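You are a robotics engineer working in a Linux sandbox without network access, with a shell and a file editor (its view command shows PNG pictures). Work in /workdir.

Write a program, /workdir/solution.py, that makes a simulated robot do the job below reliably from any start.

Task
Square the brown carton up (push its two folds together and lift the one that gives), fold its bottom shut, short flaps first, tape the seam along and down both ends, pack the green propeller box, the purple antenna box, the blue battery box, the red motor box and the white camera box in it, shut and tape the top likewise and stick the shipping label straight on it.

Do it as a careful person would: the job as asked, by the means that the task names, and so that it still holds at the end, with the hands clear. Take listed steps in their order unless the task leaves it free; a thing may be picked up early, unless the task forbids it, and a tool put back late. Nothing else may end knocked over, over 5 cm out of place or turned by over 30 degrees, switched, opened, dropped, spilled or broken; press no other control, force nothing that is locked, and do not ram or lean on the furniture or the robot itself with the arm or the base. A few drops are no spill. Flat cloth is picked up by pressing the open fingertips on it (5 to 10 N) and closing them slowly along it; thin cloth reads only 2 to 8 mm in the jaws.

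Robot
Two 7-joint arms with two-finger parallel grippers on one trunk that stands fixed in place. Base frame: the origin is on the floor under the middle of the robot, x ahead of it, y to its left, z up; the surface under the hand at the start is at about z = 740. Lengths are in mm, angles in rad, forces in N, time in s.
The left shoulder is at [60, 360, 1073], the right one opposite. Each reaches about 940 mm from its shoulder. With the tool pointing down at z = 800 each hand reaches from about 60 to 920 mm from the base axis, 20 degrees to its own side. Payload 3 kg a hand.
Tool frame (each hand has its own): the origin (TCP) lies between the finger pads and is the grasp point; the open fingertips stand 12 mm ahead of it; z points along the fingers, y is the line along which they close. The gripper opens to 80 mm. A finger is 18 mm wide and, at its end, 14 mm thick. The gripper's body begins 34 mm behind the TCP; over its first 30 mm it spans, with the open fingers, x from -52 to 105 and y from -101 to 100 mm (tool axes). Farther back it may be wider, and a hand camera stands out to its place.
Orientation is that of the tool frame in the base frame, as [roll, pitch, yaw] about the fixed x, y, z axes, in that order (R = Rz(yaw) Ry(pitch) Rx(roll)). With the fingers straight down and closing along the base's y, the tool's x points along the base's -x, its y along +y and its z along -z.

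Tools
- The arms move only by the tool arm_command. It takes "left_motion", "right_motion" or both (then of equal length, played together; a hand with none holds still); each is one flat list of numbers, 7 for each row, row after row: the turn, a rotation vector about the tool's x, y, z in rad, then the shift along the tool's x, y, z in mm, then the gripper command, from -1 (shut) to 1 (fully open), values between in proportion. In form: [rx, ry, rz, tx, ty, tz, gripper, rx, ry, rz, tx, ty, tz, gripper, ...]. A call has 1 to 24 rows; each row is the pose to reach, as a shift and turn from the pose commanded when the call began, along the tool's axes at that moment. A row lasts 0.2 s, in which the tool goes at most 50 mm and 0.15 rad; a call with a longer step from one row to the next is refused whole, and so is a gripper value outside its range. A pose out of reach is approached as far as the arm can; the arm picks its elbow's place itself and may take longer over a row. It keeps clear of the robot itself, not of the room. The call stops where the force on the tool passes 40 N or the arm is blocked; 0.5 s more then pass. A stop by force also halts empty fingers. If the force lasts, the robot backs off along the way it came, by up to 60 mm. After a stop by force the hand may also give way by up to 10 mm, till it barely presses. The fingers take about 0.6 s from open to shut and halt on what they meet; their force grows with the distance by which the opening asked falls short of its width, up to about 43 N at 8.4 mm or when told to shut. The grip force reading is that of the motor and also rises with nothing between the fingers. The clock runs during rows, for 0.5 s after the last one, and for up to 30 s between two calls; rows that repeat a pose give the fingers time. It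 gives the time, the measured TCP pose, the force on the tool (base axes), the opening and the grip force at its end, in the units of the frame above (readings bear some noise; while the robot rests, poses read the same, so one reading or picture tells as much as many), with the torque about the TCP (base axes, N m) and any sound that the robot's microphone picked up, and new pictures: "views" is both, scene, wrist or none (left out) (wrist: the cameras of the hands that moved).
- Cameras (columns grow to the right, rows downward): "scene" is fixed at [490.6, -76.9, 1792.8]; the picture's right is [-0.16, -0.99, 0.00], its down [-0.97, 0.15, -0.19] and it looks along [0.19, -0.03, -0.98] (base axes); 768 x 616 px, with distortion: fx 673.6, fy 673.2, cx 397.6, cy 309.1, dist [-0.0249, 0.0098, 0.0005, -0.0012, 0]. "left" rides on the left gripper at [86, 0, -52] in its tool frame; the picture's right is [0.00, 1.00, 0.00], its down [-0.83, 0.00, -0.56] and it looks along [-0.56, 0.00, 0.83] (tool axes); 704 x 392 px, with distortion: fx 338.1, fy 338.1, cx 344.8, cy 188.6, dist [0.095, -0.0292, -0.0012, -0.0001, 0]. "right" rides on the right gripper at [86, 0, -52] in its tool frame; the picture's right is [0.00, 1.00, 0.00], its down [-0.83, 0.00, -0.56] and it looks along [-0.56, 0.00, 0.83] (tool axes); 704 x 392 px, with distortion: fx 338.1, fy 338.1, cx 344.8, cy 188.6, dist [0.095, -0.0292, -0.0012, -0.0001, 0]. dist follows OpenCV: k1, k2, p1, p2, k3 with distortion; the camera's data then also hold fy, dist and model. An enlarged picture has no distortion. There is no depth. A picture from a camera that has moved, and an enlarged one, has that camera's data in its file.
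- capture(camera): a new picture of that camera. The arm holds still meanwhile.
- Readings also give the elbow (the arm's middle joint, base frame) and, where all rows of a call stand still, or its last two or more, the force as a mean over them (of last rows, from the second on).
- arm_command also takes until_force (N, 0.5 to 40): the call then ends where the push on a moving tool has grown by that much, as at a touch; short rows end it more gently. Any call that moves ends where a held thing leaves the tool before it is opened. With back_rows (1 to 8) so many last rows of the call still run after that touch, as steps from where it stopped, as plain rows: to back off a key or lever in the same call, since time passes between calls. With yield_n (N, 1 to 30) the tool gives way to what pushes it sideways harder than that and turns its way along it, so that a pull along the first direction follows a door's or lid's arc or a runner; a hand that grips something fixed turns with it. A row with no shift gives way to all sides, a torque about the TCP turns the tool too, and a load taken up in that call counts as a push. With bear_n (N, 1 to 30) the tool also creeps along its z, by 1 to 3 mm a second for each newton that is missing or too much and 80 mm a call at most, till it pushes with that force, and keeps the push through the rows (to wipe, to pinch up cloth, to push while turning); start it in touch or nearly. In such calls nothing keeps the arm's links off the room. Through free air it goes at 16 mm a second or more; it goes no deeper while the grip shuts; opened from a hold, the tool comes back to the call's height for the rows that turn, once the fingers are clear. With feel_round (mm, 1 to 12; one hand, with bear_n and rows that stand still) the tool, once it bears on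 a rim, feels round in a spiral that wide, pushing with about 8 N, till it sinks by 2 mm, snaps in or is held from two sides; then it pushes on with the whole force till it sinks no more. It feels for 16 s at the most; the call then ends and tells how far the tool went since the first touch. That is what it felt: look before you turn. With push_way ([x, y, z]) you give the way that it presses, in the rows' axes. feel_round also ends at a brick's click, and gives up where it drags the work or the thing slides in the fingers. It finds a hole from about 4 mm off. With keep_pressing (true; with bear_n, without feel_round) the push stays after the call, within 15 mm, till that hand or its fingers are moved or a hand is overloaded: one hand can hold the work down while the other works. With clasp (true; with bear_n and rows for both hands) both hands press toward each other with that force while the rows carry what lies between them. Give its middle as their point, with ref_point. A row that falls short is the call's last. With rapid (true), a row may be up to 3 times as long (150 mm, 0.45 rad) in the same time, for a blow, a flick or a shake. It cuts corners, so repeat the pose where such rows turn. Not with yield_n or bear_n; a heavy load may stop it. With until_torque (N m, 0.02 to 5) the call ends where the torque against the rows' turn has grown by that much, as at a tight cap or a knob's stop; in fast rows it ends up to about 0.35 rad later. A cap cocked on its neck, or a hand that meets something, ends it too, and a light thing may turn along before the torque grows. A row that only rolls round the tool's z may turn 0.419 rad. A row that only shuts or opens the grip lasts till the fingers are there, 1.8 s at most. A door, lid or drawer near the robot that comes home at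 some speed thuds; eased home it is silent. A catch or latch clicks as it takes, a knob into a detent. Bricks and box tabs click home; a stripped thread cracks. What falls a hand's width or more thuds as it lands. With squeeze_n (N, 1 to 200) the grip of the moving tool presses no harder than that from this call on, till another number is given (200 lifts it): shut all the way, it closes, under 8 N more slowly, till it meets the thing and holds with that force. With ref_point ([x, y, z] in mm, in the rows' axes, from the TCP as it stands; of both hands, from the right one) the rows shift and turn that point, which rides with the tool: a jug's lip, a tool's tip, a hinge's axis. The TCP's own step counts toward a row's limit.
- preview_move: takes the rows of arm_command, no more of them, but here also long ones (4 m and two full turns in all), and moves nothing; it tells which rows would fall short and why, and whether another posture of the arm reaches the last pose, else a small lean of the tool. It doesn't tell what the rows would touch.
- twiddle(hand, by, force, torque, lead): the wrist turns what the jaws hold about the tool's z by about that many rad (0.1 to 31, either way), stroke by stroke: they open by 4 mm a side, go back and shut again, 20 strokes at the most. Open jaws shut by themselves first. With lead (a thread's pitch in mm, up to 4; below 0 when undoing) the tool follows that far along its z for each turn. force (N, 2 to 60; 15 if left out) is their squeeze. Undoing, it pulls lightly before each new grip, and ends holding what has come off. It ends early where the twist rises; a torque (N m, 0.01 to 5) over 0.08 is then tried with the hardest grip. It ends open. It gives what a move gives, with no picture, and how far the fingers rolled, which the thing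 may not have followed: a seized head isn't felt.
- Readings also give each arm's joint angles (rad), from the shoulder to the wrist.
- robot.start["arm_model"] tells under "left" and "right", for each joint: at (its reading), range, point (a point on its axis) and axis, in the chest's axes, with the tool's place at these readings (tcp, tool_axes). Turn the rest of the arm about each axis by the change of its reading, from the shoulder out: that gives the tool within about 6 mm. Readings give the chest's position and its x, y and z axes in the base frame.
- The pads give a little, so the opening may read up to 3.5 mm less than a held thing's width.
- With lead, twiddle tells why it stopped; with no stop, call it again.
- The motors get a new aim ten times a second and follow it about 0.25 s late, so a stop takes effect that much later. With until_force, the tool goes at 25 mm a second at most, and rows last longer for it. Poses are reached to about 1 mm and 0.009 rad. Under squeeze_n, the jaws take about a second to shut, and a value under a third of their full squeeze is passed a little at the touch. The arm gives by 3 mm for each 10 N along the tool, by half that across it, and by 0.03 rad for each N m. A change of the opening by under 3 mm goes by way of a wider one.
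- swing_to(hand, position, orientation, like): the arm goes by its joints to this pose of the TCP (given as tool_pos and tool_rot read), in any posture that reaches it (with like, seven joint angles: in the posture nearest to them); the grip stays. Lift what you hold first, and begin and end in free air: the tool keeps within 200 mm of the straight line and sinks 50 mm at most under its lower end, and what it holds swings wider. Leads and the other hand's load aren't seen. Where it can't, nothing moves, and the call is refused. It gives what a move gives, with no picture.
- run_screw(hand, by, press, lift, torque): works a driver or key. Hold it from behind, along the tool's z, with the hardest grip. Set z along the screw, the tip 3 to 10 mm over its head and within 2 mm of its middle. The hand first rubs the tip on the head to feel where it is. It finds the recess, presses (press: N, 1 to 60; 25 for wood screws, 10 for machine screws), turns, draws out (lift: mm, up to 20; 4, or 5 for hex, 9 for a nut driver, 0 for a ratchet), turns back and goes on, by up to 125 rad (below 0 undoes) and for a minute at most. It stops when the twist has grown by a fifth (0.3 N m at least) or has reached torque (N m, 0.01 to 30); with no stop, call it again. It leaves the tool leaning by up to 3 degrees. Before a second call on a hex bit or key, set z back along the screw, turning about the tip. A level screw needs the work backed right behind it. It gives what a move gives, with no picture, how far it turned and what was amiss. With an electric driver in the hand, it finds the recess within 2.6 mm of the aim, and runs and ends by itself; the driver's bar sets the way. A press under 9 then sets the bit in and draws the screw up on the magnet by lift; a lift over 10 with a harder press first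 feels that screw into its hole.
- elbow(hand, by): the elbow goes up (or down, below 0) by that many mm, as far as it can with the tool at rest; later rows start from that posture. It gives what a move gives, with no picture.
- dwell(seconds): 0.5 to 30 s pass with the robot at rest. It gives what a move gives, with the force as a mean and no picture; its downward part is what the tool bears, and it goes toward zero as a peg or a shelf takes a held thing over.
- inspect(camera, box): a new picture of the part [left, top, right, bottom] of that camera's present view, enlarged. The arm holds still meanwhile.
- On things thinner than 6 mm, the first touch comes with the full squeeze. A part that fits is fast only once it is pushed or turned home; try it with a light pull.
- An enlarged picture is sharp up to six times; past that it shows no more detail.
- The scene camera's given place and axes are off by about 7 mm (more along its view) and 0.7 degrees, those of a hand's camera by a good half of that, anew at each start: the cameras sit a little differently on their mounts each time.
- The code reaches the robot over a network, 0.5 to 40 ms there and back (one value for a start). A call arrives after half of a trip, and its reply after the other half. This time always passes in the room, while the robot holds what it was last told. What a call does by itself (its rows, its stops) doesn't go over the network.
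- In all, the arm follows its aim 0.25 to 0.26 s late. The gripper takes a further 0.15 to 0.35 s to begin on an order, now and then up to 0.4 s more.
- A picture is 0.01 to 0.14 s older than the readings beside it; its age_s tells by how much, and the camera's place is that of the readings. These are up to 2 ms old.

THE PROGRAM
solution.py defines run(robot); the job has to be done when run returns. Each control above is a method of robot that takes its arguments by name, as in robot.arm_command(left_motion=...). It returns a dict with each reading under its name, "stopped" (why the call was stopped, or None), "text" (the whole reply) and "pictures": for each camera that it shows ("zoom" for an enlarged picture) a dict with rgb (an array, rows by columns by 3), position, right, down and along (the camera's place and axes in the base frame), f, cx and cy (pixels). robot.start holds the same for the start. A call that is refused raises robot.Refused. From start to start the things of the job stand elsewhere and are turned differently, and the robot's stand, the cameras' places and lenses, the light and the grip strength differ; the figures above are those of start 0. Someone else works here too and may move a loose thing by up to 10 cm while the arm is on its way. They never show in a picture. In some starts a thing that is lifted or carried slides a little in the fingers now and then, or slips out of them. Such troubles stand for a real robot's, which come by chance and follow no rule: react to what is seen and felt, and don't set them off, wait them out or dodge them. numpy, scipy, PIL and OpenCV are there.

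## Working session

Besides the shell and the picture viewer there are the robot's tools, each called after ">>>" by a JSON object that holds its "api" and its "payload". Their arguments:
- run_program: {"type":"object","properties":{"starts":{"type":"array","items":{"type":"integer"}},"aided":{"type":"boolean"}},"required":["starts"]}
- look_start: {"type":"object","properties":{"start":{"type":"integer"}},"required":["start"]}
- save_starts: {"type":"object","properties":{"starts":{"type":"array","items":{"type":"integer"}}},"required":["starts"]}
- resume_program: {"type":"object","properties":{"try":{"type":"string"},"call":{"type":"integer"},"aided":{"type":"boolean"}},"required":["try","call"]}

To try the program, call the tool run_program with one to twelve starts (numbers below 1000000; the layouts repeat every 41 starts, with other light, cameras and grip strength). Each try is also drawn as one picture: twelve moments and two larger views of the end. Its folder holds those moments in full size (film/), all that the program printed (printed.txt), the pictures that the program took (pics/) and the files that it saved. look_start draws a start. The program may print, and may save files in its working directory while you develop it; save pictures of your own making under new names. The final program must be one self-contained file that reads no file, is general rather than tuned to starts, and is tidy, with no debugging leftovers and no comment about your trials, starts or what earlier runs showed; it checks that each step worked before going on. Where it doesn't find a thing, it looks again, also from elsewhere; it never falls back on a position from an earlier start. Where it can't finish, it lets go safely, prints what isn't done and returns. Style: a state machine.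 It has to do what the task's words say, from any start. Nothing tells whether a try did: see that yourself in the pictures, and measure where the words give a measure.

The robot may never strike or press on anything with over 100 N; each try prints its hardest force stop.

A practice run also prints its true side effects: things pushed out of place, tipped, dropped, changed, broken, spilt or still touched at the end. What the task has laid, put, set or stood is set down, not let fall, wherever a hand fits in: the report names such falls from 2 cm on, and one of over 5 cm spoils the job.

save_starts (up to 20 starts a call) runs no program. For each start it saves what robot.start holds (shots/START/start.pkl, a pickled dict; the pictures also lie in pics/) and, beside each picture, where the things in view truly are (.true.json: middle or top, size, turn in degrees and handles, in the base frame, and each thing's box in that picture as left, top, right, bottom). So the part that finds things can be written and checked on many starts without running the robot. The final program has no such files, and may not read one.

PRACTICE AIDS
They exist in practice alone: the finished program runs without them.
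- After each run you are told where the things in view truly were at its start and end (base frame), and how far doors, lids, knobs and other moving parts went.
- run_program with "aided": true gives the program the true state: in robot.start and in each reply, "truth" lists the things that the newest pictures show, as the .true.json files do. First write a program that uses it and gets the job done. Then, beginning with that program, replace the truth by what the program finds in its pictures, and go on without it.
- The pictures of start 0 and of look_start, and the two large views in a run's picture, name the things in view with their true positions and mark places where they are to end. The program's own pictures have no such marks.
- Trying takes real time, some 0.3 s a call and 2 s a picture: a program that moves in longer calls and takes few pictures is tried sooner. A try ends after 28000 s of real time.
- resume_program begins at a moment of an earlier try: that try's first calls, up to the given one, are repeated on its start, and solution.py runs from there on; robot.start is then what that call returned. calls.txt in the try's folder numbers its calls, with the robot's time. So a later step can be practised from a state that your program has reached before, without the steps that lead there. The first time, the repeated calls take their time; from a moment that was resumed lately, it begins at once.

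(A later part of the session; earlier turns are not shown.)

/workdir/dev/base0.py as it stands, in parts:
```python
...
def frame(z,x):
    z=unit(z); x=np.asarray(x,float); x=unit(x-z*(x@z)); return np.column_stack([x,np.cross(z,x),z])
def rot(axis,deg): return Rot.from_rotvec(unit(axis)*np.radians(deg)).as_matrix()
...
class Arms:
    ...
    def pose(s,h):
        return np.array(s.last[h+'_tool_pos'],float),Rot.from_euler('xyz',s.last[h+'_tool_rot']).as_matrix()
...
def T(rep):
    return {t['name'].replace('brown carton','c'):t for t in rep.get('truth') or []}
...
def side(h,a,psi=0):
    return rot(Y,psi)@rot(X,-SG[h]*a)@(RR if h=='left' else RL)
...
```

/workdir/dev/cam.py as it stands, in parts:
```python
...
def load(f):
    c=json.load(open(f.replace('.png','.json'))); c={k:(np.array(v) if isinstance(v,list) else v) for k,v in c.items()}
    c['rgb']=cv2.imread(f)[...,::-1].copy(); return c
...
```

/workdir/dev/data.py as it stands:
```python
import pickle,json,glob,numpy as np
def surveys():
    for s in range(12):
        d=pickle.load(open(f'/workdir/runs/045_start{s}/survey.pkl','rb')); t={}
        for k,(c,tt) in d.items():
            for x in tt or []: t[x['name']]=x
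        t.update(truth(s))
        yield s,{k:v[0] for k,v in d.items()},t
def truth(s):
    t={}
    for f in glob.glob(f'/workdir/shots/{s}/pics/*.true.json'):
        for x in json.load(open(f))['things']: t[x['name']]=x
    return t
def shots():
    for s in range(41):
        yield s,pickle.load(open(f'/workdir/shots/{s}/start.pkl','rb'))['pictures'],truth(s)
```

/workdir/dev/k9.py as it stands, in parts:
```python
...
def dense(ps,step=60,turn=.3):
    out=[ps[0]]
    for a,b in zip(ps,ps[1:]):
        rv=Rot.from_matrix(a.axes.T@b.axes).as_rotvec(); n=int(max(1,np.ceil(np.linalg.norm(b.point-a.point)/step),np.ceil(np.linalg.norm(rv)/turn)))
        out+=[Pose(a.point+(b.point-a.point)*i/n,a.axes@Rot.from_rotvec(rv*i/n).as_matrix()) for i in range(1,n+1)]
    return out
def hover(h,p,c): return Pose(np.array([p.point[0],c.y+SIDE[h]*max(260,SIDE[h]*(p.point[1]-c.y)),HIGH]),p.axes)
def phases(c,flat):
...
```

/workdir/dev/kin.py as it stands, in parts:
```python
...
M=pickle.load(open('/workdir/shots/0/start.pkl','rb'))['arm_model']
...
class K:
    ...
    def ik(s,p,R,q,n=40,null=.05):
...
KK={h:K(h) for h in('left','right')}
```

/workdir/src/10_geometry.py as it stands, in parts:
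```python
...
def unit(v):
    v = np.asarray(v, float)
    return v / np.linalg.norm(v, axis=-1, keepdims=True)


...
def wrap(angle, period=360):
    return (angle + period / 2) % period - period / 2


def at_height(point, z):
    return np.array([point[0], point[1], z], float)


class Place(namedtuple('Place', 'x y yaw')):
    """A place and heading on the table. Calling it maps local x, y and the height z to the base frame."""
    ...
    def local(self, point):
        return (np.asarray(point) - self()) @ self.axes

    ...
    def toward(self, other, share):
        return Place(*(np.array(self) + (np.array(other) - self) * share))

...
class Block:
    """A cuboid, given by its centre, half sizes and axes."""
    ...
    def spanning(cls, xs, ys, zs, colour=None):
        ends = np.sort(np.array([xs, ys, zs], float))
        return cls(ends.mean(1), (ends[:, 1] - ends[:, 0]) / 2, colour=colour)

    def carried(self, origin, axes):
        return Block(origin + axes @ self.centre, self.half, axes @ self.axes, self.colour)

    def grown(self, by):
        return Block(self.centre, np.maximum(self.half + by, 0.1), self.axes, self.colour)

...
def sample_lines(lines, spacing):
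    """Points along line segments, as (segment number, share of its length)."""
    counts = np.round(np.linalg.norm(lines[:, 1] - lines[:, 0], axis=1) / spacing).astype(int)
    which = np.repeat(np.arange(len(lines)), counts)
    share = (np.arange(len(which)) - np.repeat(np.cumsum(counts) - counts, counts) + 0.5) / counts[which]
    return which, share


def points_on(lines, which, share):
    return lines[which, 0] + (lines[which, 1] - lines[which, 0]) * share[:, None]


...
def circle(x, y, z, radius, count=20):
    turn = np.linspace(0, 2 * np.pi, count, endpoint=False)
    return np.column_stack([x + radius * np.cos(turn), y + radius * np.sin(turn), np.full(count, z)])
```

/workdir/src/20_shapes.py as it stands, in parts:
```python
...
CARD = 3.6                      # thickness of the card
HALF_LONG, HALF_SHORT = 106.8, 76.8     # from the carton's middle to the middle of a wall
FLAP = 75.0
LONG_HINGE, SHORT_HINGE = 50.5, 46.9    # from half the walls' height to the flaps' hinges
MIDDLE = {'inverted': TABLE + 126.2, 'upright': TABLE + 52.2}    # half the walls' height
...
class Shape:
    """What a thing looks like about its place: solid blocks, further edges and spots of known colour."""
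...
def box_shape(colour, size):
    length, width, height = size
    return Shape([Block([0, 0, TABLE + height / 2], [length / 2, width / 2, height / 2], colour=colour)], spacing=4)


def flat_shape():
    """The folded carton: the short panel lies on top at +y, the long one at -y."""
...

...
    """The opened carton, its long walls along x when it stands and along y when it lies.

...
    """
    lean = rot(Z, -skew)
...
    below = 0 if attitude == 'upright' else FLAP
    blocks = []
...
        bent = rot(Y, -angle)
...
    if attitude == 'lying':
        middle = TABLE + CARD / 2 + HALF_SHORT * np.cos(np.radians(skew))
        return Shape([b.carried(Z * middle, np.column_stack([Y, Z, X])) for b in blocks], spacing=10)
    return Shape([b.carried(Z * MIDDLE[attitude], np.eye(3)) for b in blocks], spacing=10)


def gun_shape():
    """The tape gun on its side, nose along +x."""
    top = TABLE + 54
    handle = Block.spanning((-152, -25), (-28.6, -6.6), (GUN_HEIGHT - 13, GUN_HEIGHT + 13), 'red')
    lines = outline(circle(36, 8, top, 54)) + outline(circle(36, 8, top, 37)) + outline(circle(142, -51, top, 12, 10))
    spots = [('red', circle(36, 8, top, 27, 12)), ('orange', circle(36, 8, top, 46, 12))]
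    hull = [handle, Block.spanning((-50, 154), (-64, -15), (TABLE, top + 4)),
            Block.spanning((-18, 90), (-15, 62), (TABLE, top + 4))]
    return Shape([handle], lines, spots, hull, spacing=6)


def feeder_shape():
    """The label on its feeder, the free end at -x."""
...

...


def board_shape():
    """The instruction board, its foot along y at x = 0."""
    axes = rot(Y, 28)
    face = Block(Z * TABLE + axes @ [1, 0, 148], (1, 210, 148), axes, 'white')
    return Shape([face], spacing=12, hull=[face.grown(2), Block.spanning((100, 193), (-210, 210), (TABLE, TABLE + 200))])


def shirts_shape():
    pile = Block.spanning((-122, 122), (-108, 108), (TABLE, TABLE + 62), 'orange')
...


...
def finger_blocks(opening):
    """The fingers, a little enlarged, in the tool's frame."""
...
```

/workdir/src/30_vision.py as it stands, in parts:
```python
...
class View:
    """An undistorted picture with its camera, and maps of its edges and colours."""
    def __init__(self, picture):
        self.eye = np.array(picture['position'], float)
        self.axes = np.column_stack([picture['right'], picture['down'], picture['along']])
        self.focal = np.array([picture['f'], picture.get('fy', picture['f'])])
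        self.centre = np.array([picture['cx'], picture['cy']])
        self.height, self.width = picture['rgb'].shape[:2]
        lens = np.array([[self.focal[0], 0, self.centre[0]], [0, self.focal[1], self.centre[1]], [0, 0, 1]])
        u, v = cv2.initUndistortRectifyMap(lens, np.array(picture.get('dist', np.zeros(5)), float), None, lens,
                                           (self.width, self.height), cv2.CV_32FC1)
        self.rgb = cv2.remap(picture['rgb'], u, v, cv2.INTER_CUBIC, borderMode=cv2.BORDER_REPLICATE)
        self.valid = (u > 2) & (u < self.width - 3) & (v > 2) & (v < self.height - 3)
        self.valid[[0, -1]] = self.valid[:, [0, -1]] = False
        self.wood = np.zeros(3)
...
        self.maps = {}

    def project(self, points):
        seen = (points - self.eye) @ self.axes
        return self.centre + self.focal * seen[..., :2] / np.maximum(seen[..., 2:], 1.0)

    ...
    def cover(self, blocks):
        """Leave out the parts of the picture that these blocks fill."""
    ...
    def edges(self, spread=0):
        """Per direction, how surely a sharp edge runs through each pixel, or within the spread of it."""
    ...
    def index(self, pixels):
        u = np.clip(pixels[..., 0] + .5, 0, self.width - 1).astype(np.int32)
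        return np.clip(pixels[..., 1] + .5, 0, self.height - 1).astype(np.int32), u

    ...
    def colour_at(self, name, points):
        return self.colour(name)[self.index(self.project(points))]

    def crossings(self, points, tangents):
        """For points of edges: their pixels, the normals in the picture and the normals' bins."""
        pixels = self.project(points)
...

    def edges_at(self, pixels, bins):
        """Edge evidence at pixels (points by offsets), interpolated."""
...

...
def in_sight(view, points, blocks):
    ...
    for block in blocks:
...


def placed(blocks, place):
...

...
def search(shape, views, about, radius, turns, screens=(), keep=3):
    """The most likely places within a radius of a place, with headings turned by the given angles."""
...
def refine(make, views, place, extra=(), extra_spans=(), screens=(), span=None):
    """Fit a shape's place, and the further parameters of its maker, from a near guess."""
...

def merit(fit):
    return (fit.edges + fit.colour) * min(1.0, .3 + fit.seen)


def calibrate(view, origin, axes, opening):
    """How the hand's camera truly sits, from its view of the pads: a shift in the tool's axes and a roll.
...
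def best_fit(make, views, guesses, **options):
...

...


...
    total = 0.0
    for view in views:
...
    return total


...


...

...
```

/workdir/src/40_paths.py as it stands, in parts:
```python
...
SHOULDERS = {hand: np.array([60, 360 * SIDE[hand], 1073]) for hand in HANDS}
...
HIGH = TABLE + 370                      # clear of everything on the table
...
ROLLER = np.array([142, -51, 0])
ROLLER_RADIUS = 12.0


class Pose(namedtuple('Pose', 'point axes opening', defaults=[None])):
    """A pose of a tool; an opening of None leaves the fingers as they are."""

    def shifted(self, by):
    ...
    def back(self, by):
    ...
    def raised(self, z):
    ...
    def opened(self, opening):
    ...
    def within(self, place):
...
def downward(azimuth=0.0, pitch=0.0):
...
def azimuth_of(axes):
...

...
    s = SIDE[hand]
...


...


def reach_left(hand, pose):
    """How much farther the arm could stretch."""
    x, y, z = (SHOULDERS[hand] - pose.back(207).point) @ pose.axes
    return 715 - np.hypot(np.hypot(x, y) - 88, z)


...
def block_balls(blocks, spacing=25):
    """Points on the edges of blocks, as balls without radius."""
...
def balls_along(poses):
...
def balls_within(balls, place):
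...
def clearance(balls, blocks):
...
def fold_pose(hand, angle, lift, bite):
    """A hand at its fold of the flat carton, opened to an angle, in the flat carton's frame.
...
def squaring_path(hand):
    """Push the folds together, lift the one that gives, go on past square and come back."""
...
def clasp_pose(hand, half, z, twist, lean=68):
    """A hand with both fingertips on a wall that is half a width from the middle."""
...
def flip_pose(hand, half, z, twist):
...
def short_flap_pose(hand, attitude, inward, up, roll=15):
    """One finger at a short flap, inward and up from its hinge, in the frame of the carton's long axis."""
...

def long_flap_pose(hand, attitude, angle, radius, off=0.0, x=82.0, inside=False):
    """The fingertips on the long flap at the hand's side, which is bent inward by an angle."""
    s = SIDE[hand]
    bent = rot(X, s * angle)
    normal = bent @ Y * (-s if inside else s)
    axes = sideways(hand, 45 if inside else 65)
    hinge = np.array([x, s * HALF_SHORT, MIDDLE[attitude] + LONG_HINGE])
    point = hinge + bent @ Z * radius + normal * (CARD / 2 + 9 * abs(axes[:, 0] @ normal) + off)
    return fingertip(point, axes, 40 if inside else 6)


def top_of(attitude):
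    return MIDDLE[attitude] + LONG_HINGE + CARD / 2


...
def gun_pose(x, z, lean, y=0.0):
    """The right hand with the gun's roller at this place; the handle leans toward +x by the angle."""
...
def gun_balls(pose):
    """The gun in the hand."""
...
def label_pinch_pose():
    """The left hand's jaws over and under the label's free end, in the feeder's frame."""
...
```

```bash
cd /workdir; python - <<'E'
s=open('src/20_shapes.py').read()
i=s.index('def carton_shape('); j=s.index('def gun_shape(')
s=s[:i]+'''def carton_shape(attitude, flaps=(0, 0, 0, 0), skew=0.0):
    """The opened carton, its long walls along x when it stands and along y when it lies.

    The upper flaps at -x, +x, -y and +y, the first four blocks, are bent inward by the given angles.
    """
    lean = rot(Z, -skew)
    sides = [(X * s * HALF_LONG, lean @ rot(Z, 90 - 90 * s), 73, SHORT_HINGE) for s in (-1, 1)]
    sides += [(lean @ Y * s * HALF_SHORT, rot(Z, 90 * s), 105, LONG_HINGE) for s in (-1, 1)]
    below = 0 if attitude == 'upright' else FLAP
    blocks = []
    for (centre, axes, half, hinge), angle in zip(sides, flaps):
        bent = rot(Y, -angle)
        blocks.append(Block(Z * hinge + bent @ Z * FLAP / 2, (CARD / 2, half, FLAP / 2), bent).carried(centre, axes))
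    for centre, axes, half, hinge in sides:
        blocks.append(Block(centre - Z * below / 2, (CARD / 2, half + 2, hinge + below / 2), axes))
    if attitude == 'lying':
        middle = TABLE + CARD / 2 + HALF_SHORT * np.cos(np.radians(skew))
        return Shape([b.carried(Z * middle, np.column_stack([Y, Z, X])) for b in blocks], spacing=10)
    return Shape([b.carried(Z * MIDDLE[attitude], np.eye(3)) for b in blocks], spacing=10)


'''+s[j:]
s=s.replace('''def board_shape(''','''def label_shape(z):
    return Shape([Block([0, 0, z], [50, 31, .1], colour='white')], spacing=5)


def board_shape(''')
s=s.replace("return Shape([pile], spacing=15, hull=[pile.grown(4)])","return Shape([pile], spacing=15, hull=[pile.grown(6)])")
open('src/20_shapes.py','w').write(s)

s=open('src/30_vision.py').read()
s=s.replace('''def merit(fit):
''','''def merit(fit):
''')
s+='''
def find_table_edge(views):
    """The x of the table's near edge, where the floor's colour gives way to the wood's."""
    xs = np.arange(100, 560, 4)
    points = np.array([[(x, y, TABLE) for y in range(-600, 400, 20)] for x in xs], float)
    wood = np.mean([view.colour_at('brown', points).mean(1) for view in views], axis=0)
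    return float(xs[np.argmax(np.correlate(wood, np.repeat([-1, 1], 10), 'valid')) + 10])


def support(views, lines, blocks, spacing):
    """How many samples of these lines lie on edges, less a toll for each one in sight."""
    which, share = sample_lines(lines, spacing)
    points, tangents = points_on(lines, which, share), unit(np.diff(lines[which], axis=1)[:, 0])
    total = 0.0
    for view in views:
        pixels, normals, bins = view.crossings(points, tangents)
        free = in_sight(view, points, blocks) & view.valid[view.index(pixels)]
        if free.any():
            across = pixels[free, None] + normals[free, None] * np.linspace(-1.5, 1.5, 4)[:, None]
            total += (view.edges_at(across, bins[free]).max(1) - .25).sum()
    return total


def find_flaps(views, attitude, place, flaps, skew):
    """The angles of the upper flaps, each tried over its whole range; a hidden one keeps its guess."""
    flaps = list(flaps)
    for k in (2, 3, 0, 1):
        def score(angle):
            blocks = placed(carton_shape(attitude, flaps[:k] + [angle] + flaps[k + 1:], skew).blocks, place)
            return support(views, blocks[k].edges(), blocks, 8) - 2 * min(1, abs(angle - flaps[k]) / 30)
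        flaps[k] = max(np.arange(-100, 101, 3), key=score)
    return flaps


def find_carton(views, attitude, about, flaps, skew, radius):
    """Fit the opened carton; the fit's further parameters are the four flaps and the skew."""
    def make(*extra):
        return carton_shape(attitude, extra[:4], extra[4])

    shape = make(*flaps, skew)
    guesses = [about]
    if radius > 30:
        guesses = search(shape, views, about, radius, np.arange(-30, 31, 5))
    guesses = [search(shape, views, guess, 17, np.arange(-6, 7, 3), keep=1)[0] for guess in guesses]
    fit = best_fit(make, views, guesses, extra=(*flaps, skew), extra_spans=(10, 10, 10, 10, 8))
    if attitude != 'lying':
        flaps = find_flaps(views, attitude, fit.place, fit.extra[:4], fit.extra[4])
        fit = refine(make, views, fit.place, (*flaps, fit.extra[4]), (4, 4, 4, 4, 3), span=5)
    return fit


class Eyes:
    """Takes pictures and keeps what is known of the cameras: their true mounting and the table's colour in each."""

    def __init__(self, robot):
        self.robot = robot
        self.mounts = {hand: (np.eye(3), np.zeros(3)) for hand in HANDS}
        self.wood = {}

    def look(self, camera):
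        reply = self.robot.capture(camera=camera)
        view = View(reply['pictures'][camera])
        view.wood = self.wood.get(camera, view.wood)
        if camera in HANDS:
            view.tool = origin, axes, opening = tool_pose(reply, camera)
            turn, shift = self.mounts[camera]
            view.eye = origin + axes @ (turn @ axes.T @ (view.eye - origin) + shift)
            view.axes = axes @ turn @ axes.T @ view.axes
            view.cover([block.carried(origin, axes) for block in finger_blocks(opening)])
        return view

    def mount(self, hand):
        """Correct a hand camera's place by its view of the open fingers. Tells whether they were seen well."""
        reply = self.robot.capture(camera=hand)
        view = View(reply['pictures'][hand])
        origin, axes, opening = tool_pose(reply, hand)
        shift, roll, evidence = calibrate(view, origin, axes, opening)
        if evidence > .35:
            eye, turn = (view.eye - origin) @ axes, rot(view.axes[:, 2] @ axes, roll)
            self.mounts[hand] = turn, shift + eye - turn @ eye
        return evidence > .35

    def trim(self, hand, views, shape, place):
        """Correct the camera's remaining tilt: two views from different sides must agree on a flat thing's place."""
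        fits = [refine(lambda: shape, [view], place) for view in views]
        if min(fit.edges for fit in fits) < .4 or min(fit.seen for fit in fits) < .45:
            return
        point = place(z=TABLE + 10)
        drifts = []
        for view in views:
            moves = np.cross(view.axes.T[:2], point - view.tool[0])
            ray = point - view.eye
            drifts.append((moves - np.outer(moves[:, 2], ray / ray[2]))[:, :2].T)
        tilt = np.linalg.solve(drifts[0] - drifts[1], fits[1].place.xy - fits[0].place.xy)
        if np.linalg.norm(tilt) < .03:
            turn = Rotation.from_rotvec(views[0].axes[:, :2] @ tilt @ views[0].tool[1]).as_matrix()
            self.mounts[hand] = tuple(turn @ part for part in self.mounts[hand])

    def learn_wood(self, camera, views):
        points = np.array([(x, y, TABLE) for x in range(420, 800, 10) for y in range(-650, 300, 10)], float)
        tones = []
        for view in views:
            rows, columns = view.index(view.project(points))
            tones.append(view.tones()[:, rows, columns][:, view.valid[rows, columns]])
        self.wood[camera] = np.median(np.hstack(tones), axis=1)
        for view in views:
            view.wood = self.wood[camera]


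def tool_pose(reply, hand):
    axes = Rotation.from_euler('xyz', reply[hand + '_tool_rot']).as_matrix()
    return np.array(reply[hand + '_tool_pos'], float), axes, reply[hand + '_opening']

'''
s=s.replace("        self.wood = np.zeros(3)\n        self.maps","        self.wood = np.zeros(3)\n        self.tool = None\n        self.maps")
open('src/30_vision.py','w').write(s)

s=open('src/40_paths.py').read()
i=s.index('def wrist_turn('); j=s.index('def reach_left(')
s=s[:i]+'''def easy_posture(hand, pose):
    """Rough joint angles (rad) for a pose, with the elbow up."""
    s = SIDE[hand]
    reach = pose.back(207).point - SHOULDERS[hand]
    forearm = unit(reach - at_height(.25 * reach, 280))
    normal, hinge = unit(np.cross(Z, reach)), np.cross(forearm, pose.axes[:, 2])
    roll = np.arctan2(np.cross(normal, hinge) @ forearm, normal @ hinge)
    x, y, z = -forearm @ pose.axes
    last = np.radians(wrap(s * np.degrees(np.arctan2(y, x)) + 45) - 45)
    return [-s * np.arctan2(reach[1], reach[0]), .1, 0, 2.1, -s * roll, np.arccos(-z), last]


def turnable(hand, pose):
    """Whether the last joint is well within its range."""
    return -3.35 < easy_posture(hand, pose)[6] < 1.8


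'''+s[j:]
open('src/40_paths.py','w').write(s)
E
cat > dev/k11.py <<'E'
__name__='x'; exec(open('/workdir/dev/k9.py').read())
for c,flat in((Place(545,-200,20),Place(450,-250,0)),(Place(560,-110,22),Place(520,-150,10))):
    print('==',c)
    for (n,h),ps in phases(c,flat).items():
        ps=dense([hover(h,ps[0],c)]+ps); K=KK[h]; q0=np.array(easy_posture(h,ps[0])); q,e=K.ik(ps[0].point,ps[0].axes,q0,30,0); Q=[q]; E=[e]
        for p in ps[1:]: q,e=K.ik(p.point,p.axes,q,12,.03); Q.append(q); E.append(e)
        Q=np.array(Q); M=np.minimum(Q-K.rng[:,0],K.rng[:,1]-Q); rl=[reach_left(h,p) for p in ps]
        print(n,h[0],np.round(q0,1),np.round(Q[0],1),'err %.0f m%.2f j%d reach %d..%d'%(max(E),M.min(),M.min(0).argmin()+1,min(rl),max(rl)))
print(reach_left('right',gun_pose(-135,top_of('inverted')+12,-50).within(Place(592,-200,8))))
E
export OMP_NUM_THREADS=1; python dev/k11.py | tr -s ' '
```

```text
== Place(x=545, y=-200, yaw=20)
square l [ 0.6 0.1 0. 2.1 0.1 1.4 -1. ] [ 0.6 -0.2 0. 2.3 0.1 1. -1. ] err 0 m0.26 j2 reach 228..295
stand l [0.3 0.1 0. 2.1 1.7 0.9 0.2] [ 0.4 -0.4 0.1 2.6 1.9 0.8 0.1] err 0 m0.39 j4 reach 149..429
shorts l [0.5 0.1 0. 2.1 0.2 1.4 0.4] [ 0.5 -0. 0. 2. 0.3 1. 0.4] err 0 m0.96 j4 reach 165..216
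longs l [0.3 0.1 0. 2.1 1.3 0.9 1.4] [ 0.3 -0.1 0.1 2.3 1.6 0.7 1.1] err 0 m0.74 j4 reach 188..318
flip l [ 0.4 0.1 0. 2.1 1.2 0.8 -1.6] [ 0.4 -0.3 0.1 2.5 1.5 0.6 -1.9] err 0 m0.29 j5 reach 224..377
tshorts l [ 0.9 0.1 0. 2.1 -0.3 1.4 -0.3] [ 0.9 -0.5 -0. 2.5 -0.3 1.1 -0.2] err 0 m0.57 j4 reach 101..325
tlongs l [0.3 0.1 0. 2.1 1.4 0.8 1.3] [ 0.4 -0.2 0.1 2.4 1.7 0.7 1.1] err 0 m0.64 j4 reach 172..351
square r [-0.3 0.1 0. 2.1 0.1 1.5 -1.9] [-0.3 -0.4 0. 2.4 0.1 1.2 -1.9] err 0 m0.33 j4 reach 309..409
stand r [-0.7 0.1 0. 2.1 1.1 1.8 0.1] [-0.7 -0.2 -0. 2.4 1.1 1.8 -0. ] err 0 m0.34 j4 reach 157..432
shorts r [-0.3 0.1 0. 2.1 0.2 1.5 -0.3] [-0.3 -0.1 0. 2.1 0.3 1.2 -0.4] err 0 m0.59 j4 reach 229..317
longs r [-0.4 0.1 0. 2.1 0.9 2.1 0.9] [-0.4 0.8 0. 1. 0.9 2.1 1. ] err 0 m0.94 j4 reach 31..154
flip r [-0.4 0.1 0. 2.1 0.7 2. -2.3] [-0.4 0.4 -0. 1.5 0.7 2. -2.4] err 0 m0.91 j4 reach 102..243
tshorts r [-0.1 0.1 0. 2.1 -0.1 1.7 -2. ] [-0.1 0.6 -0. 1. -0.1 1.7 -2. ] err 0 m0.90 j2 reach 24..115
tlongs r [-0.4 0.1 0. 2.1 0.9 2.1 1. ] [-0.4 0.9 0. 0.8 0.9 2.2 1.1] err 0 m0.67 j4 reach 8..145
tapeT r [-0.4 0.1 0. 2.1 1.3 2.2 1.4] [-0.5 1.4 0.2 0.3 1.3 2.3 1.7] err 48 m0.20 j4 reach -47..428
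tapeB r [-0.4 0.1 0. 2.1 1.3 2.2 1.4] [-0.5 1.4 0.2 0.3 1.3 2.3 1.7] err 48 m0.20 j4 reach -47..442
hold l [ 0.7 0.1 0. 2.1 -0. 1.5 1. ] [ 0.7 -0.2 -0. 2.2 0. 1.1 1. ] err 0 m0.49 j5 reach 86..286
label l [ 0.8 0.1 0. 2.1 -0.8 1.1 -0.1] [ 0.8 -0.1 -0. 2.3 -0.9 0.8 0.1] err 0 m0.77 j4 reach 133..284
== Place(x=560, y=-110, yaw=22)
square l [ 0.4 0.1 0. 2.1 0.1 1.4 -1. ] [ 0.4 -0.3 0. 2.3 0.1 1.1 -1. ] err 0 m0.24 j2 reach 265..330
stand l [0. 0.1 0. 2.1 1.5 1.2 0.2] [ 0.1 -0.3 0.1 2.6 1.6 1.1 0.1] err 0 m0.43 j7 reach 165..399
shorts l [0.3 0.1 0. 2.1 0.3 1.4 0.3] [ 0.3 -0.1 0. 2.1 0.3 1.1 0.2] err 0 m0.85 j4 reach 207..246
longs l [0.1 0.1 0. 2.1 1.3 1. 1.3] [ 0.1 -0.2 0.1 2.4 1.5 0.9 1.1] err 0 m0.66 j4 reach 232..335
flip l [ 0.1 0.1 0. 2.1 1.2 0.9 -1.7] [ 0.2 -0.4 0.1 2.6 1.4 0.8 -1.9] err 0 m0.40 j5 reach 274..399
tshorts l [ 0.7 0.1 0. 2.1 -0.2 1.3 -0.4] [ 0.7 -0.6 -0. 2.6 -0.3 1.1 -0.4] err 0 m0.43 j4 reach 167..367
tlongs l [0.1 0.1 0. 2.1 1.3 1. 1.3] [ 0.2 -0.2 0.1 2.5 1.5 0.9 1.1] err 0 m0.55 j4 reach 215..375
square r [-0.1 0.1 0. 2.1 0.1 1.5 -1.8] [-0.1 -0.2 0. 2.2 0.1 1.2 -1.9] err 0 m0.63 j4 reach 237..312
stand r [-0.5 0.1 0. 2.1 1.2 1.6 0.2] [-0.5 -0.2 0. 2.4 1.2 1.5 0. ] err 0 m0.45 j4 reach 177..399
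shorts r [-0.1 0.1 0. 2.1 0.3 1.5 -0.2] [-0.1 -0.2 0. 2.2 0.3 1.2 -0.2] err 0 m0.67 j4 reach 235..296
longs r [-0.3 0.1 0. 2.1 0.9 2. 1. ] [-0.3 0.7 0. 1.1 0.9 2. 1. ] err 0 m1.02 j4 reach 41..132
flip r [-0.3 0.1 0. 2.1 0.8 1.9 -2.2] [-0.3 0.4 -0. 1.6 0.8 1.9 -2.3] err 0 m0.96 j2 reach 114..221
tshorts r [ 0. 0.1 0. 2.1 -0.1 1.7 -1.9] [ 0. 0.7 -0. 1. -0.1 1.8 -1.9] err 339 m0.00 j2 reach -22..68
tlongs r [-0.2 0.1 0. 2.1 0.9 2. 1. ] [-0.3 0.9 0. 0.9 0.9 2.1 1.1] err 0 m0.69 j2 reach 14..123
tapeT r [-0.3 0.1 0. 2.1 1.3 2.2 1.4] [-0.4 1.4 0.2 0.3 1.3 2.2 1.7] err 32 m0.20 j4 reach -32..437
tapeB r [-0.3 0.1 0. 2.1 1.3 2.2 1.4] [-0.4 1.4 0.2 0.3 1.3 2.2 1.7] err 32 m0.20 j4 reach -32..455
hold l [ 0.5 0.1 0. 2.1 -0. 1.5 0.9] [ 0.5 -0.3 -0. 2.3 0. 1.1 0.9] err 0 m0.56 j5 reach 145..331
label l [ 0.6 0.1 0. 2.1 -0.7 1. -0.2] [ 0.6 -0.3 -0.1 2.4 -0.9 0.7 -0. ] err 0 m0.63 j4 reach 195..326
473.4382976779674
```

```bash
cd /workdir; python - <<'E'
s=open('src/40_paths.py').read()
s=s.replace('''def long_flap_pose(''','''def short_flap_path(hand, attitude):
    """Fold a short flap in. The empty carton's flaps are bent far past flat, so that they stay down."""
    stages = [(-38, 115, 5), (-38, 48, 5), (-25, 48, 8), (0, 44), (20, 32), (29, 15), (29, 0), (29, -9)]
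    if attitude == 'inverted':
        stages += [(29, -15), (24, -30, 10), (18, -32, 7), (14, -32, 5), (10, -32, 3.5), (7, -32, 2),
                   (20, -25, 10), (29, -10)]
    return [short_flap_pose(hand, attitude, *stage) for stage in stages + [(29, 20), (20, 60, 10), (0, 115, 5)]]


def long_flap_pose(''')
s=s.replace('''def top_of(''','''def spreading_path(hand):
    """Bend a long top flap far outward from the inside, so that it stays out of the hand's way."""
    stages = [(0, 150, 20), (0, 100, 20), (0, 68, 20)]
    stages += [(-angle, np.interp(angle, [0, 45, 90], [68, 62, 54])) for angle in range(0, 151, 10)]
    stages += [(-angle, 54) for angle in range(135, 50, -15)] + [(-40, 150)]
    return [long_flap_pose(hand, 'upright', *stage, x=0, inside=True) for stage in stages]


def closing_path(hand, attitude, angle, x=82.0):
    """Come behind a long flap that stands at an angle, and bend it flat."""
    if angle < -25:
        stages = [(-60, 160), (angle - 25, 105), (angle - 33, 60)]
    else:
        stages = [(0, 130, 60), (0, 45, 40), (min(angle, 45), 45, 18)]
    bends = np.linspace(max(stages[-1][0], -100), 90, int(90 - stages[-1][0]) // 10 + 1)
    stages += [(bend, np.interp(bend, [0, 50], [62 if angle < -25 else 45, 45])) for bend in bends] + [(90, 45, -2)]
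    return [long_flap_pose(hand, attitude, *stage, x=x) for stage in stages]


def top_of(''')
s+='''
def work_poses():
    """The poses that bound the work round the carton's spot, in its frame: by hand, and with the gun."""
    poses = {}
    for hand in HANDS:
        poses[hand] = [flip_pose(hand, half, MIDDLE['upright'] + FLIP_OFFSET, 0) for half in (75, 110)]
        poses[hand] += spreading_path(hand)[12:19:3] + closing_path(hand, 'upright', -75)[:5]
        poses[hand] += short_flap_path(hand, 'upright')[:3]
    taping = [gun_pose(x, top_of(attitude) + up, lean) for attitude in MIDDLE for x, up, lean in (
        (FAR_WALL + 14, -WALL_TAPE, FAR_LEAN), (FAR_WALL + 14, 20, FAR_LEAN),
        (-FAR_WALL - 14, 12, NEAR_LEAN), (-FAR_WALL - 30, -WALL_TAPE, NEAR_LEAN))]
    return poses, taping


def grasps(place, size, pitches, at_end):
    """Ways for the left hand to take a box, as (azimuth, pitch, pose).

    At its end, a box is held by the top edge and hangs low once the hand is upright.
    """
    for quarter, pitch in itertools.product(range(4), pitches):
        along, across = size[:2] if quarter % 2 == 0 else size[1::-1]
        if across > 50:
            continue
        turned = place.moved(turn=90 * quarter)
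        axes = downward(turned.yaw, pitch)
        if at_end:
            pose = Pose(turned(along / 2, 0, TABLE + size[2]) + axes @ [4, 0, 1], axes, across + 24)
        else:
            pose = Pose(turned(z=TABLE + size[2] - 1), axes, across + 24)
        if turnable('left', pose) and min(reach_left('left', p) for p in (pose, pose.back(70))) > 12:
            yield turned.yaw, pitch, pose

'''
s=s.replace("ROLLER_RADIUS = 12.0\n",'''ROLLER_RADIUS = 12.0
FAR_WALL = HALF_LONG + CARD / 2 + ROLLER_RADIUS     # the roller's x on an end wall
FAR_LEAN, NEAR_LEAN = 15.0, -50.0       # of the gun at the two end walls
WALL_TAPE = 65.0                        # how far down the end walls the tape goes
FLIP_OFFSET = 21.0                      # of the clasp from half the walls' height, toward the top
''')
open('src/40_paths.py','w').write(s)
E
cat > src/50_arms.py <<'E'

# ---------------------------------------------------------------- arms


class Trouble(Exception):
    """A step did not go as it should."""


class Arms:
    """Moves the hands along poses given in the base frame."""

    def __init__(self, robot):
        self.robot, self.reply = robot, robot.start
        self.aim = {hand: self.pose(hand) for hand in HANDS}

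    def pose(self, hand):
        return Pose(*tool_pose(self.reply, hand))

    def opening(self, hand):
        return self.reply[hand + '_opening']

    def force(self, hand):
        return np.array(self.reply.get(hand + '_mean force', self.reply[hand + '_contact_force']))

    def _resume_from_reading(self, hand):
        self.aim[hand] = self.pose(hand).opened(self.aim[hand].opening)

    def _rows(self, paths, step, turn):
        """Cut the paths into rows. Paths with equally many poses keep in step."""
        legs = {}
        for hand, path in paths.items():
            legs[hand], last = [], self.aim[hand]
            for pose in path:
                pose = pose.opened(last.opening) if pose.opening is None else pose
                way = Rotation.from_matrix(last.axes.T @ pose.axes).as_rotvec()
                count = max(np.linalg.norm(pose.point - last.point) / step, np.degrees(np.linalg.norm(way)) / turn, 1)
                legs[hand].append((last, pose, way, math.ceil(count)))
                last = pose
        in_step = len({len(path) for path in paths.values()}) == 1
        rows = {hand: [] for hand in paths}
        for hand in paths:
            for k, (last, pose, way, count) in enumerate(legs[hand]):
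                count = max(other[k][3] for other in legs.values()) if in_step else count
                for share in np.arange(1, count + 1) / count:
                    rows[hand].append(Pose(last.point + (pose.point - last.point) * share,
                                           last.axes @ Rotation.from_rotvec(way * share).as_matrix(), pose.opening))
        length = max(len(r) for r in rows.values())
        return {hand: r + r[-1:] * (length - len(r)) for hand, r in rows.items()}, length

    def move(self, paths, step=48, turn=8.4, loaded=False, **options):
        """Follow a path of poses with each given hand. Tells whether a force that was asked for ended it.

        In free air the move also makes up for the arm's present error; a loaded move keeps the arm's tension.
        """
        if not loaded:
            for hand in paths:
                self._resume_from_reading(hand)
        rows, length = self._rows(paths, step, turn)
        for first in range(0, length, 24):
            motions = {}
            for hand in paths:
                start, numbers = self.aim[hand], []
                for row in rows[hand][first:first + 24]:
                    numbers += [*Rotation.from_matrix(start.axes.T @ row.axes).as_rotvec(),
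                                *(row.point - start.point) @ start.axes, np.clip(row.opening / 40 - 1, -1, 1)]
                    self.aim[hand] = row
                motions[hand + '_motion'] = [float(n) for n in numbers]
            self.reply = self.robot.arm_command(**motions, **options)
            stopped = self.reply['stopped']
            for hand in paths:
                short = np.linalg.norm(self.pose(hand).point - self.aim[hand].point)
                if stopped or 'bear_n' in options or short > 25:
                    self._resume_from_reading(hand)
                if short > 25 and not stopped and 'bear_n' not in options:
                    raise Trouble(f'the {hand} hand fell {short:.0f} mm short')
            if stopped and 'as was asked' in stopped:
                return True
            if stopped:
                raise Trouble(stopped)
        return False

    def go(self, hand, *path, **options):
        return self.move({hand: path}, **options)

    def both(self, path_of, place, **options):
        """Move both hands along the paths that a function gives for each, in a place's frame."""
        return self.move({hand: [pose.within(place) for pose in path_of(hand)] for hand in HANDS}, **options)

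    def touch(self, hand, pose, force, **options):
        return self.go(hand, pose, until_force=force, step=5, **options)

    def bear(self, hand, path, way, force, **options):
        """Follow a path while pressing along a way with a force."""
        push_way = [float(n) for n in way @ self.pose(hand).axes]
        self.go(hand, *path, bear_n=force, push_way=push_way, **options)

    def grip(self, hand, opening, **options):
        """Work the fingers where the hand is. Gives the opening that they reach."""
        self.go(hand, *[self.aim[hand].opened(opening)] * 3, loaded=True, **options)
        return self.opening(hand)

    def rise(self, hands=HANDS):
        paths = {hand: [self.pose(hand).raised(HIGH).opened(None)] for hand in hands
                 if self.pose(hand).point[2] < HIGH - 15}
        if paths:
            self.move(paths)

    def _turning_path(self, hand, pose):
        """A straight path to a pose that the joints can follow, or None if the arm has to swing there."""
        start = self.pose(hand)
        joints = np.array(self.reply[hand + '_joint angles'])
        if abs(joints[4] - easy_posture(hand, start)[4]) > 1.1:
            return None
        twist = SIDE[hand] * np.degrees(easy_posture(hand, pose)[6] - joints[6])
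        twist += wrap(azimuth_of(start.axes.T @ pose.axes) * -1 - twist) * 0
        tilt = np.cross(start.axes[:, 2], pose.axes[:, 2])
        angle = np.arctan2(np.linalg.norm(tilt), start.axes[:, 2] @ pose.axes[:, 2])
        tilt = tilt * angle / max(np.linalg.norm(tilt), 1e-9)
        rest = (Rotation.from_rotvec(tilt).as_matrix() @ start.axes).T @ pose.axes
        roll = np.degrees(np.arctan2(rest[1, 0], rest[0, 0]))
        roll = -twist + wrap(roll + twist)
        return [Pose(start.point + (pose.point - start.point) * share,
                     Rotation.from_rotvec(tilt * share).as_matrix() @ start.axes @ rot(Z, roll * share), pose.opening)
                for share in (1 / 3, 2 / 3, 1)]

    def travel(self, poses, height=HIGH):
        """Bring hands to poses by way of a safe height, rolling the wrists the way that their joints allow."""
        paths = {hand: [self.pose(hand).raised(height).opened(None)] for hand in poses
                 if self.pose(hand).point[2] < height - 15}
        if paths:
            self.move(paths)
        paths = {}
        for hand, pose in poses.items():
            above = pose.raised(height)
            path = self._turning_path(hand, above)
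            if path is None:
                self.swing(hand, above)
            paths[hand] = (path or [above] * 3) + [pose]
        self.move(paths)

    def swing(self, hand, pose):
        """Go by the joints into the easy posture, well out on the hand's own side."""
        aside = Pose(np.array([480, -170 + 380 * SIDE[hand], HIGH + 30]), pose.axes)
        try:
            self.reply = self.robot.swing_to(
                hand=hand, position=[float(n) for n in aside.point],
                orientation=[float(n) for n in Rotation.from_matrix(aside.axes).as_euler('xyz')],
                like=[float(n) for n in easy_posture(hand, aside)])
        except self.robot.Refused as refusal:
            raise Trouble(str(refusal)) from refusal
        self._resume_from_reading(hand)
        if self.reply['stopped']:
            raise Trouble(self.reply['stopped'])

E
sed -i '/twist += wrap(azimuth_of/d' src/50_arms.py
cat > src/60_planning.py <<'E'

# ---------------------------------------------------------------- planning

WORK_POSES, TAPING_POSES = work_poses()
SPREAD = (0, 0, -75, -75)       # the top flaps during packing
# Per box: the pitch at which it is taken by its end (None: upright, in the middle), and the hand's x and y in the
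# carton. The two long boxes go on the floor and the others on top of them, where the fingers can set them down.
PACKING = {'green': (24, 34, -26), 'purple': (28, 28, 26), 'blue': (None, 12, 26),
           'red': (None, 25, -24), 'white': (None, -25, -25)}


class Table:
    """What stands where, and the places and grasps that follow from it."""

    def __init__(self):
        self.edge = None
        self.shapes = {'gun': gun_shape(), 'feeder': feeder_shape(), 'board': board_shape(), 'shirts': shirts_shape()}
        self.sizes = dict(BOXES)
        self.places = {}
        self.spot = None            # where the carton is worked on

    def hull(self, name):
        shape = self.shapes.get(name) or box_shape(name, self.sizes[name])
        return placed(shape.hull, self.places[name])

    def blocks(self, without=()):
        return [block for name in self.places if name not in without for block in self.hull(name)]

    def fixtures(self, without=()):
        return self.blocks((*BOXES, *without))

    def loose_boxes(self):
        return [name for name in BOXES if name in self.places]

    def work_balls(self):
        """The room that the hands, the gun and the carton need, in the frame of the spot."""
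        hands = balls_along(WORK_POSES['left'] + WORK_POSES['right'])
        turning = np.column_stack([circle(0, 0, TABLE + 5, 138, 30), np.zeros(30)])
        floor = np.array([(x, y, TABLE + 5, 20) for x in range(-100, 101, 40) for y in range(-70, 71, 35)])
        gun = np.vstack([balls_along(p.opened(22) for p in TAPING_POSES)] + [gun_balls(p) for p in TAPING_POSES])
        return np.vstack([hands, turning, floor]), gun

    def choose_spot(self):
        """The place for the carton with the most room and reach to spare."""
        hands, gun = self.work_balls()
        pinch = label_pinch_pose().within(self.places['feeder'])
        pinch = balls_along([pinch, pinch.back(50)])
        shut = [Block.spanning((-109, 109), (-79, 79), (TABLE, top_of('upright')))]
        filling = [Pose(np.array([x, -26, TABLE + 72]), downward(180 * (x < 0))) for x in (-35, 35)]
        fixtures, but_gun = self.fixtures(), self.fixtures(['gun'])

        def spare(spot):
            reach = [reach_left('right', p.within(spot)) for p in TAPING_POSES + WORK_POSES['right'][-3:]]
            reach += [reach_left('left', p.within(spot)) for p in filling]
            rooms = [min(reach) - 5, 478 - max(reach), spot.x - 130 - self.edge]
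            if min(rooms) > -10:
                rooms += [clearance(balls_within(hands, spot), fixtures), clearance(balls_within(gun, spot), but_gun),
                          clearance(pinch, placed(shut, spot))]
            return -np.log(np.exp(-np.array(rooms) / 8).sum()) * 8 - 100 * (len(rooms) == 3)

        spots = itertools.product(range(490, 611, 12), range(-290, -30, 15), range(-5, 31, 5))
        self.spot = max((Place(*spot) for spot in spots), key=spare)
        return spare(self.spot)

    def squaring_balls(self):
        """The room needed to square the carton and to clasp it, in the flat carton's frame."""
        poses = [pose for hand in HANDS for pose in squaring_path(hand)[::4] + [fold_pose(hand, 2, 0, -12)]]
        poses += [clasp_pose(hand, half, TABLE + 120, -45).shifted(62 * Y) for hand in HANDS for half in (105, 140)]
        return np.vstack([balls_along(poses), block_balls(flat_shape().hull)])

    def choose_squaring_place(self):
        balls, fixtures = self.squaring_balls(), self.fixtures()

        def worth(place):
            room = min(clearance(balls_within(balls, place), fixtures), place.x - self.edge - 85, 25)
            return room - (place.gap(Place(self.spot.x - 80, self.spot.y - 50, 0)) + 4 * abs(place.yaw)) / 15

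        places = itertools.product(range(440, 581, 20), range(-350, -49, 15), (-16, -8, 0, 8, 16))
        return max((Place(*place) for place in places), key=worth)

    @staticmethod
    def sweep(route):
        rim = block_balls(flat_shape().hull, 20)
        rim = rim[rim[:, 2] > TABLE + 10]
        return np.vstack([balls_within(rim, a.toward(b, share)) for a, b in zip(route, route[1:])
                          for share in np.linspace(0, 1, 2 + int(a.gap(b) / 15 + abs(a.yaw - b.yaw) / 4))])

    def choose_route(self, start, goal):
        """A way to slide the flat carton that touches no fixture and few boxes."""
        start = start._replace(yaw=goal.yaw + wrap(start.yaw - goal.yaw))
        fixtures = self.fixtures()

        def cost(route):
            balls = self.sweep(route)
            struck = sum(clearance(balls, self.hull(name)) < 8 for name in self.loose_boxes())
            length = sum(a.gap(b) for a, b in zip(route, route[1:]))
            return 20 * max(0, 8 - clearance(balls, fixtures)) + 10 * struck + length / 25

        routes = [[start, goal]]
        for x, y in itertools.product((-50, 0, 50), (-50, 0, 50, 100)):
            middle = Place(max(goal.x + x, self.edge + 75), goal.y + y, 0)
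            routes.append([start, middle._replace(yaw=start.yaw), middle._replace(yaw=goal.yaw), goal])
        return min(routes, key=cost)

    def best_grasp(self, name, place, options, obstacles):
        """The roomiest of some grasps of a box, or None if none is free."""
        def room(grasp):
            pose = grasp[2]
            balls = balls_along([pose, pose.back(30), pose.back(70), pose.shifted(40 * Z), pose.shifted(90 * Z)])
            return min(clearance(balls, obstacles), 15)

        free = [(room(grasp), grasp) for grasp in grasps(place, self.sizes[name], *options)]
        free = [(spare - abs(pitch) / 6 - abs(wrap(azimuth + 90)) / 60, (azimuth, pitch, pose))
                for spare, (azimuth, pitch, pose) in free if spare > 4]
        return max(free, key=lambda pair: pair[0])[1] if free else None

    def packing_grasp(self, name, place, carton):
        """The grasp with which a box can go straight into the carton, once those before it are packed."""
        pitch = PACKING[name][0]
        before = list(BOXES)[:list(BOXES).index(name) + 1]
        obstacles = self.blocks(before) + placed(carton_shape('upright', SPREAD).blocks, carton)
        return self.best_grasp(name, place, ([pitch or 0], pitch is not None), obstacles)

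    def moving_grasp(self, name, obstacles):
        return self.best_grasp(name, self.places[name], ([0, 15, -15, 30, -30, 45, -45], False),
                               self.blocks([name]) + obstacles)

    def choose_parking(self, name, grasp, keep_free, obstacles):
        """A free place to which a box can be moved with this grasp, and from which it can be packed."""
        here = self.places[name]
        held = Pose(here.local(grasp.point), here.axes.T @ grasp.axes, grasp.opening)
        others = self.blocks([name]) + obstacles
        hull = box_shape(name, self.sizes[name]).hull
        places = [Place(x, y, here.yaw + azimuth - azimuth_of(grasp.axes)) for azimuth in (0, -45, -90, -135, -180)
                  for x in np.arange(max(self.edge + 70, 330), self.edge + 420, 25)
                  for y in np.arange(self.spot.y + 200, self.places['shirts'].y + 130, 25)]
        for place in sorted(places, key=lambda p: p.gap(here) + abs(wrap(p.yaw - here.yaw)) / 2):
            pose = held.within(place)
            if (clearance(keep_free, placed(hull, place)) > 25
                    and clearance(block_balls(placed(hull, place)), others) > 45
                    and turnable('left', pose) and reach_left('left', pose) > 30
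                    and clearance(balls_along([pose, pose.back(50)]), others) > 10
                    and self.packing_grasp(name, place, self.spot)):
                return place, pose
        raise Trouble(f'no free place for the {name} box')

    def in_the_way(self, keep_free):
        """The boxes that have to be moved before the carton is opened."""
        return [name for name in self.loose_boxes() if clearance(keep_free, self.hull(name)) < 8
                or not self.packing_grasp(name, self.places[name], self.spot)]

E
cat > dev/p1.py <<'E'
exec(open('/workdir/dev/lib.py').read())
LAY=pickle.load(open('/workdir/dev/lay.pkl','rb'))
sel=[int(a) for a in sys.argv[1:]] or range(41)
for s in sel:
    L=LAY[s]; T=Table(); T.edge=L['edge']; t0=time.time()
    for k in (*T.shapes,*BOXES): T.places[k]=Place(*L[k])
    sp=T.choose_spot(); sq=T.choose_squaring_place(); fl=Place(*L['flat']); r=T.choose_route(fl,sq)
    hands,gun=T.work_balls(); kf=np.vstack([balls_within(np.vstack([hands,gun]),T.spot),balls_within(T.squaring_balls(),sq),T.sweep(r)])
    moved=[]; flat=placed(flat_shape().hull,fl)
    for it in range(8):
        todo=T.in_the_way(kf)
        if not todo: break
        for n in todo:
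            g=T.moving_grasp(n,flat)
            if g:
                try: T.places[n]=T.choose_parking(n,g[2],kf,flat)[0]; moved.append('%s%d'%(n[0],g[1]))
                except Trouble as e: moved.append('NOPLACE '+n); continue
                break
        else: moved.append('STUCK '+str(todo)); break
    print(s,'d',L['dx'].__round__(),round(L['dy']),'spot %d %d %d'%T.spot,'sp %.0f'%sp,'sq %d %d %d'%sq,'cl %.0f'%clearance(balls_within(T.squaring_balls(),sq),T.fixtures()),'route',len(r),'%.0f'%clearance(T.sweep(r),T.fixtures()),*moved,'%.0fs'%(time.time()-t0))
E
export OMP_NUM_THREADS=1; time python dev/p1.py
```

```text
0 d 98 1 spot 502 -110 30 sp 21 sq 460 -155 0 cl 88 route 2 77 g-15 p0 r0 w15 7s
1 d 100 -99 spot 502 -200 30 sp 22 sq 460 -245 0 cl 88 route 4 14 g15 b-15 w0 STUCK ['purple'] 7s
2 d 0 -5 spot 490 -155 30 sp 19 sq 440 -200 0 cl 47 route 2 119 b15 STUCK ['purple'] 4s
3 d 0 -50 spot 490 -215 25 sp 4 sq 440 -155 0 cl 26 route 2 68 b0 r0 STUCK ['purple'] 5s
4 d 0 95 spot 490 -155 30 sp 5 sq 440 -200 -8 cl 28 route 4 11 p-15 r0 5s
5 d 138 43 spot 526 -140 25 sp 9 sq 500 -185 0 cl 49 route 2 32 g0 b0 6s
6 d 100 -99 spot 502 -200 30 sp 28 sq 460 -245 0 cl 89 route 2 136 r0 STUCK ['green', 'purple'] 4s
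7 d 100 1 spot 514 -200 25 sp 27 sq 460 -245 0 cl 120 route 4 41 r15 STUCK ['blue'] 6s
8 d 0 0 spot 490 -185 25 sp 7 sq 440 -230 0 cl 65 route 4 128 g0 b0 r0 STUCK ['purple'] 6s
9 d 50 -50 spot 490 -155 30 sp 29 sq 440 -200 0 cl 66 route 4 10 g0 STUCK ['purple'] 5s
10 d 50 51 spot 502 -125 30 sp 21 sq 440 -170 0 cl 87 route 2 70 4s
11 d 50 -49 spot 490 -200 30 sp 16 sq 440 -245 0 cl 77 route 2 5 w0 STUCK ['purple', 'blue'] 5s
12 d 100 -55 spot 502 -155 30 sp 27 sq 460 -200 0 cl 88 route 2 22 g0 p0 r30 6s
13 d 150 45 spot 538 -185 20 sp 10 sq 500 -185 0 cl 36 route 2 -7 b-15 r0 STUCK ['purple'] 5s
14 d 50 0 spot 502 -140 30 sp 28 sq 440 -185 0 cl 73 route 4 122 p0 r0 w0 6s
15 d 50 -49 spot 490 -230 20 sp 11 sq 440 -275 0 cl 79 route 4 -7 g30 b0 r0 8s
16 d 0 2 spot 502 -110 30 sp 16 sq 440 -155 0 cl 35 route 2 36 b0 w0 STUCK ['green', 'purple'] 6s
17 d 50 51 spot 490 -200 30 sp 18 sq 440 -245 0 cl 83 route 2 96 g0 STUCK ['blue'] 4s
18 d 50 -49 spot 490 -125 30 sp 13 sq 440 -170 0 cl 65 route 4 -8 r0 b0 STUCK ['green', 'purple'] 5s
19 d 50 -55 spot 490 -140 30 sp 11 sq 440 -185 0 cl 58 route 2 8 g0 r0 w15 STUCK ['purple', 'blue'] 6s
20 d 150 -5 spot 550 -185 20 sp 12 sq 500 -230 0 cl 62 route 2 18 p0 b-15 r0 STUCK ['green'] 5s
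21 d 0 0 spot 490 -215 30 sp 4 sq 440 -245 0 cl 29 route 4 3 g0 b0 r0 w0 STUCK ['purple'] 5s
22 d 39 47 spot 502 -95 30 sp 15 sq 440 -140 0 cl 66 route 2 35 g0 p0 STUCK ['blue', 'red'] 6s
23 d 50 0 spot 490 -110 30 sp 12 sq 440 -155 0 cl 66 route 2 5 g0 b0 r0 w0 STUCK ['purple'] 7s
24 d 50 1 spot 490 -110 30 sp 9 sq 440 -155 0 cl 67 route 2 10 g0 r0 w0 6s
25 d 50 95 spot 502 -65 30 sp 2 sq 440 -80 -8 cl 35 route 4 35 g15 w0 STUCK ['purple'] 4s
26 d 0 1 spot 490 -230 25 sp 12 sq 440 -275 0 cl 83 route 2 62 STUCK ['purple'] 4s
27 d 100 0 spot 502 -95 30 sp 14 sq 460 -140 0 cl 31 route 2 -0 b0 r0 5s
28 d 50 45 spot 502 -110 30 sp 18 sq 440 -155 0 cl 78 route 2 4 g0 r0 STUCK ['white'] 5s
29 d 119 61 spot 526 -155 25 sp 19 sq 480 -200 0 cl 128 route 2 93 p0 b0 5s
30 d 100 -50 spot 502 -140 30 sp 16 sq 460 -185 0 cl 88 route 4 16 b0 w0 STUCK ['green', 'purple'] 5s
31 d 33 58 spot 502 -95 30 sp 13 sq 440 -140 0 cl 67 route 4 7 g0 r0 STUCK ['blue'] 6s
32 d 150 1 spot 550 -185 20 sp 12 sq 500 -230 0 cl 120 route 2 9 STUCK ['purple', 'blue', 'white'] 4s
33 d 0 0 spot 490 -230 20 sp 7 sq 440 -275 0 cl 83 route 2 37 p0 r0 STUCK ['green'] 5s
34 d 100 -50 spot 502 -185 30 sp 23 sq 460 -230 0 cl 94 route 2 54 b0 r15 STUCK ['purple'] 7s
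35 d 0 101 spot 490 -155 30 sp 4 sq 440 -140 -16 cl 26 route 4 42 g-15 b0 STUCK ['purple'] 5s
36 d 0 -100 spot 490 -245 25 sp 10 sq 440 -290 0 cl 45 route 2 52 r0 STUCK ['green', 'blue'] 4s
37 d 0 0 spot 490 -215 30 sp 5 sq 440 -230 -8 cl 37 route 4 1 b30 r0 w0 6s
38 d 0 45 spot 490 -185 25 sp -4 sq 440 -230 0 cl 27 route 4 10 b0 STUCK ['purple'] 5s
39 d 50 -55 spot 490 -155 30 sp 10 sq 440 -200 0 cl 31 route 2 45 b15 STUCK ['purple', 'red'] 4s
40 d 100 100 spot 502 -95 30 sp 4 sq 460 -95 0 cl 29 route 4 44 w45 3s
real	3m35.960s
user	3m14.527s
sys	0m0.316s
```

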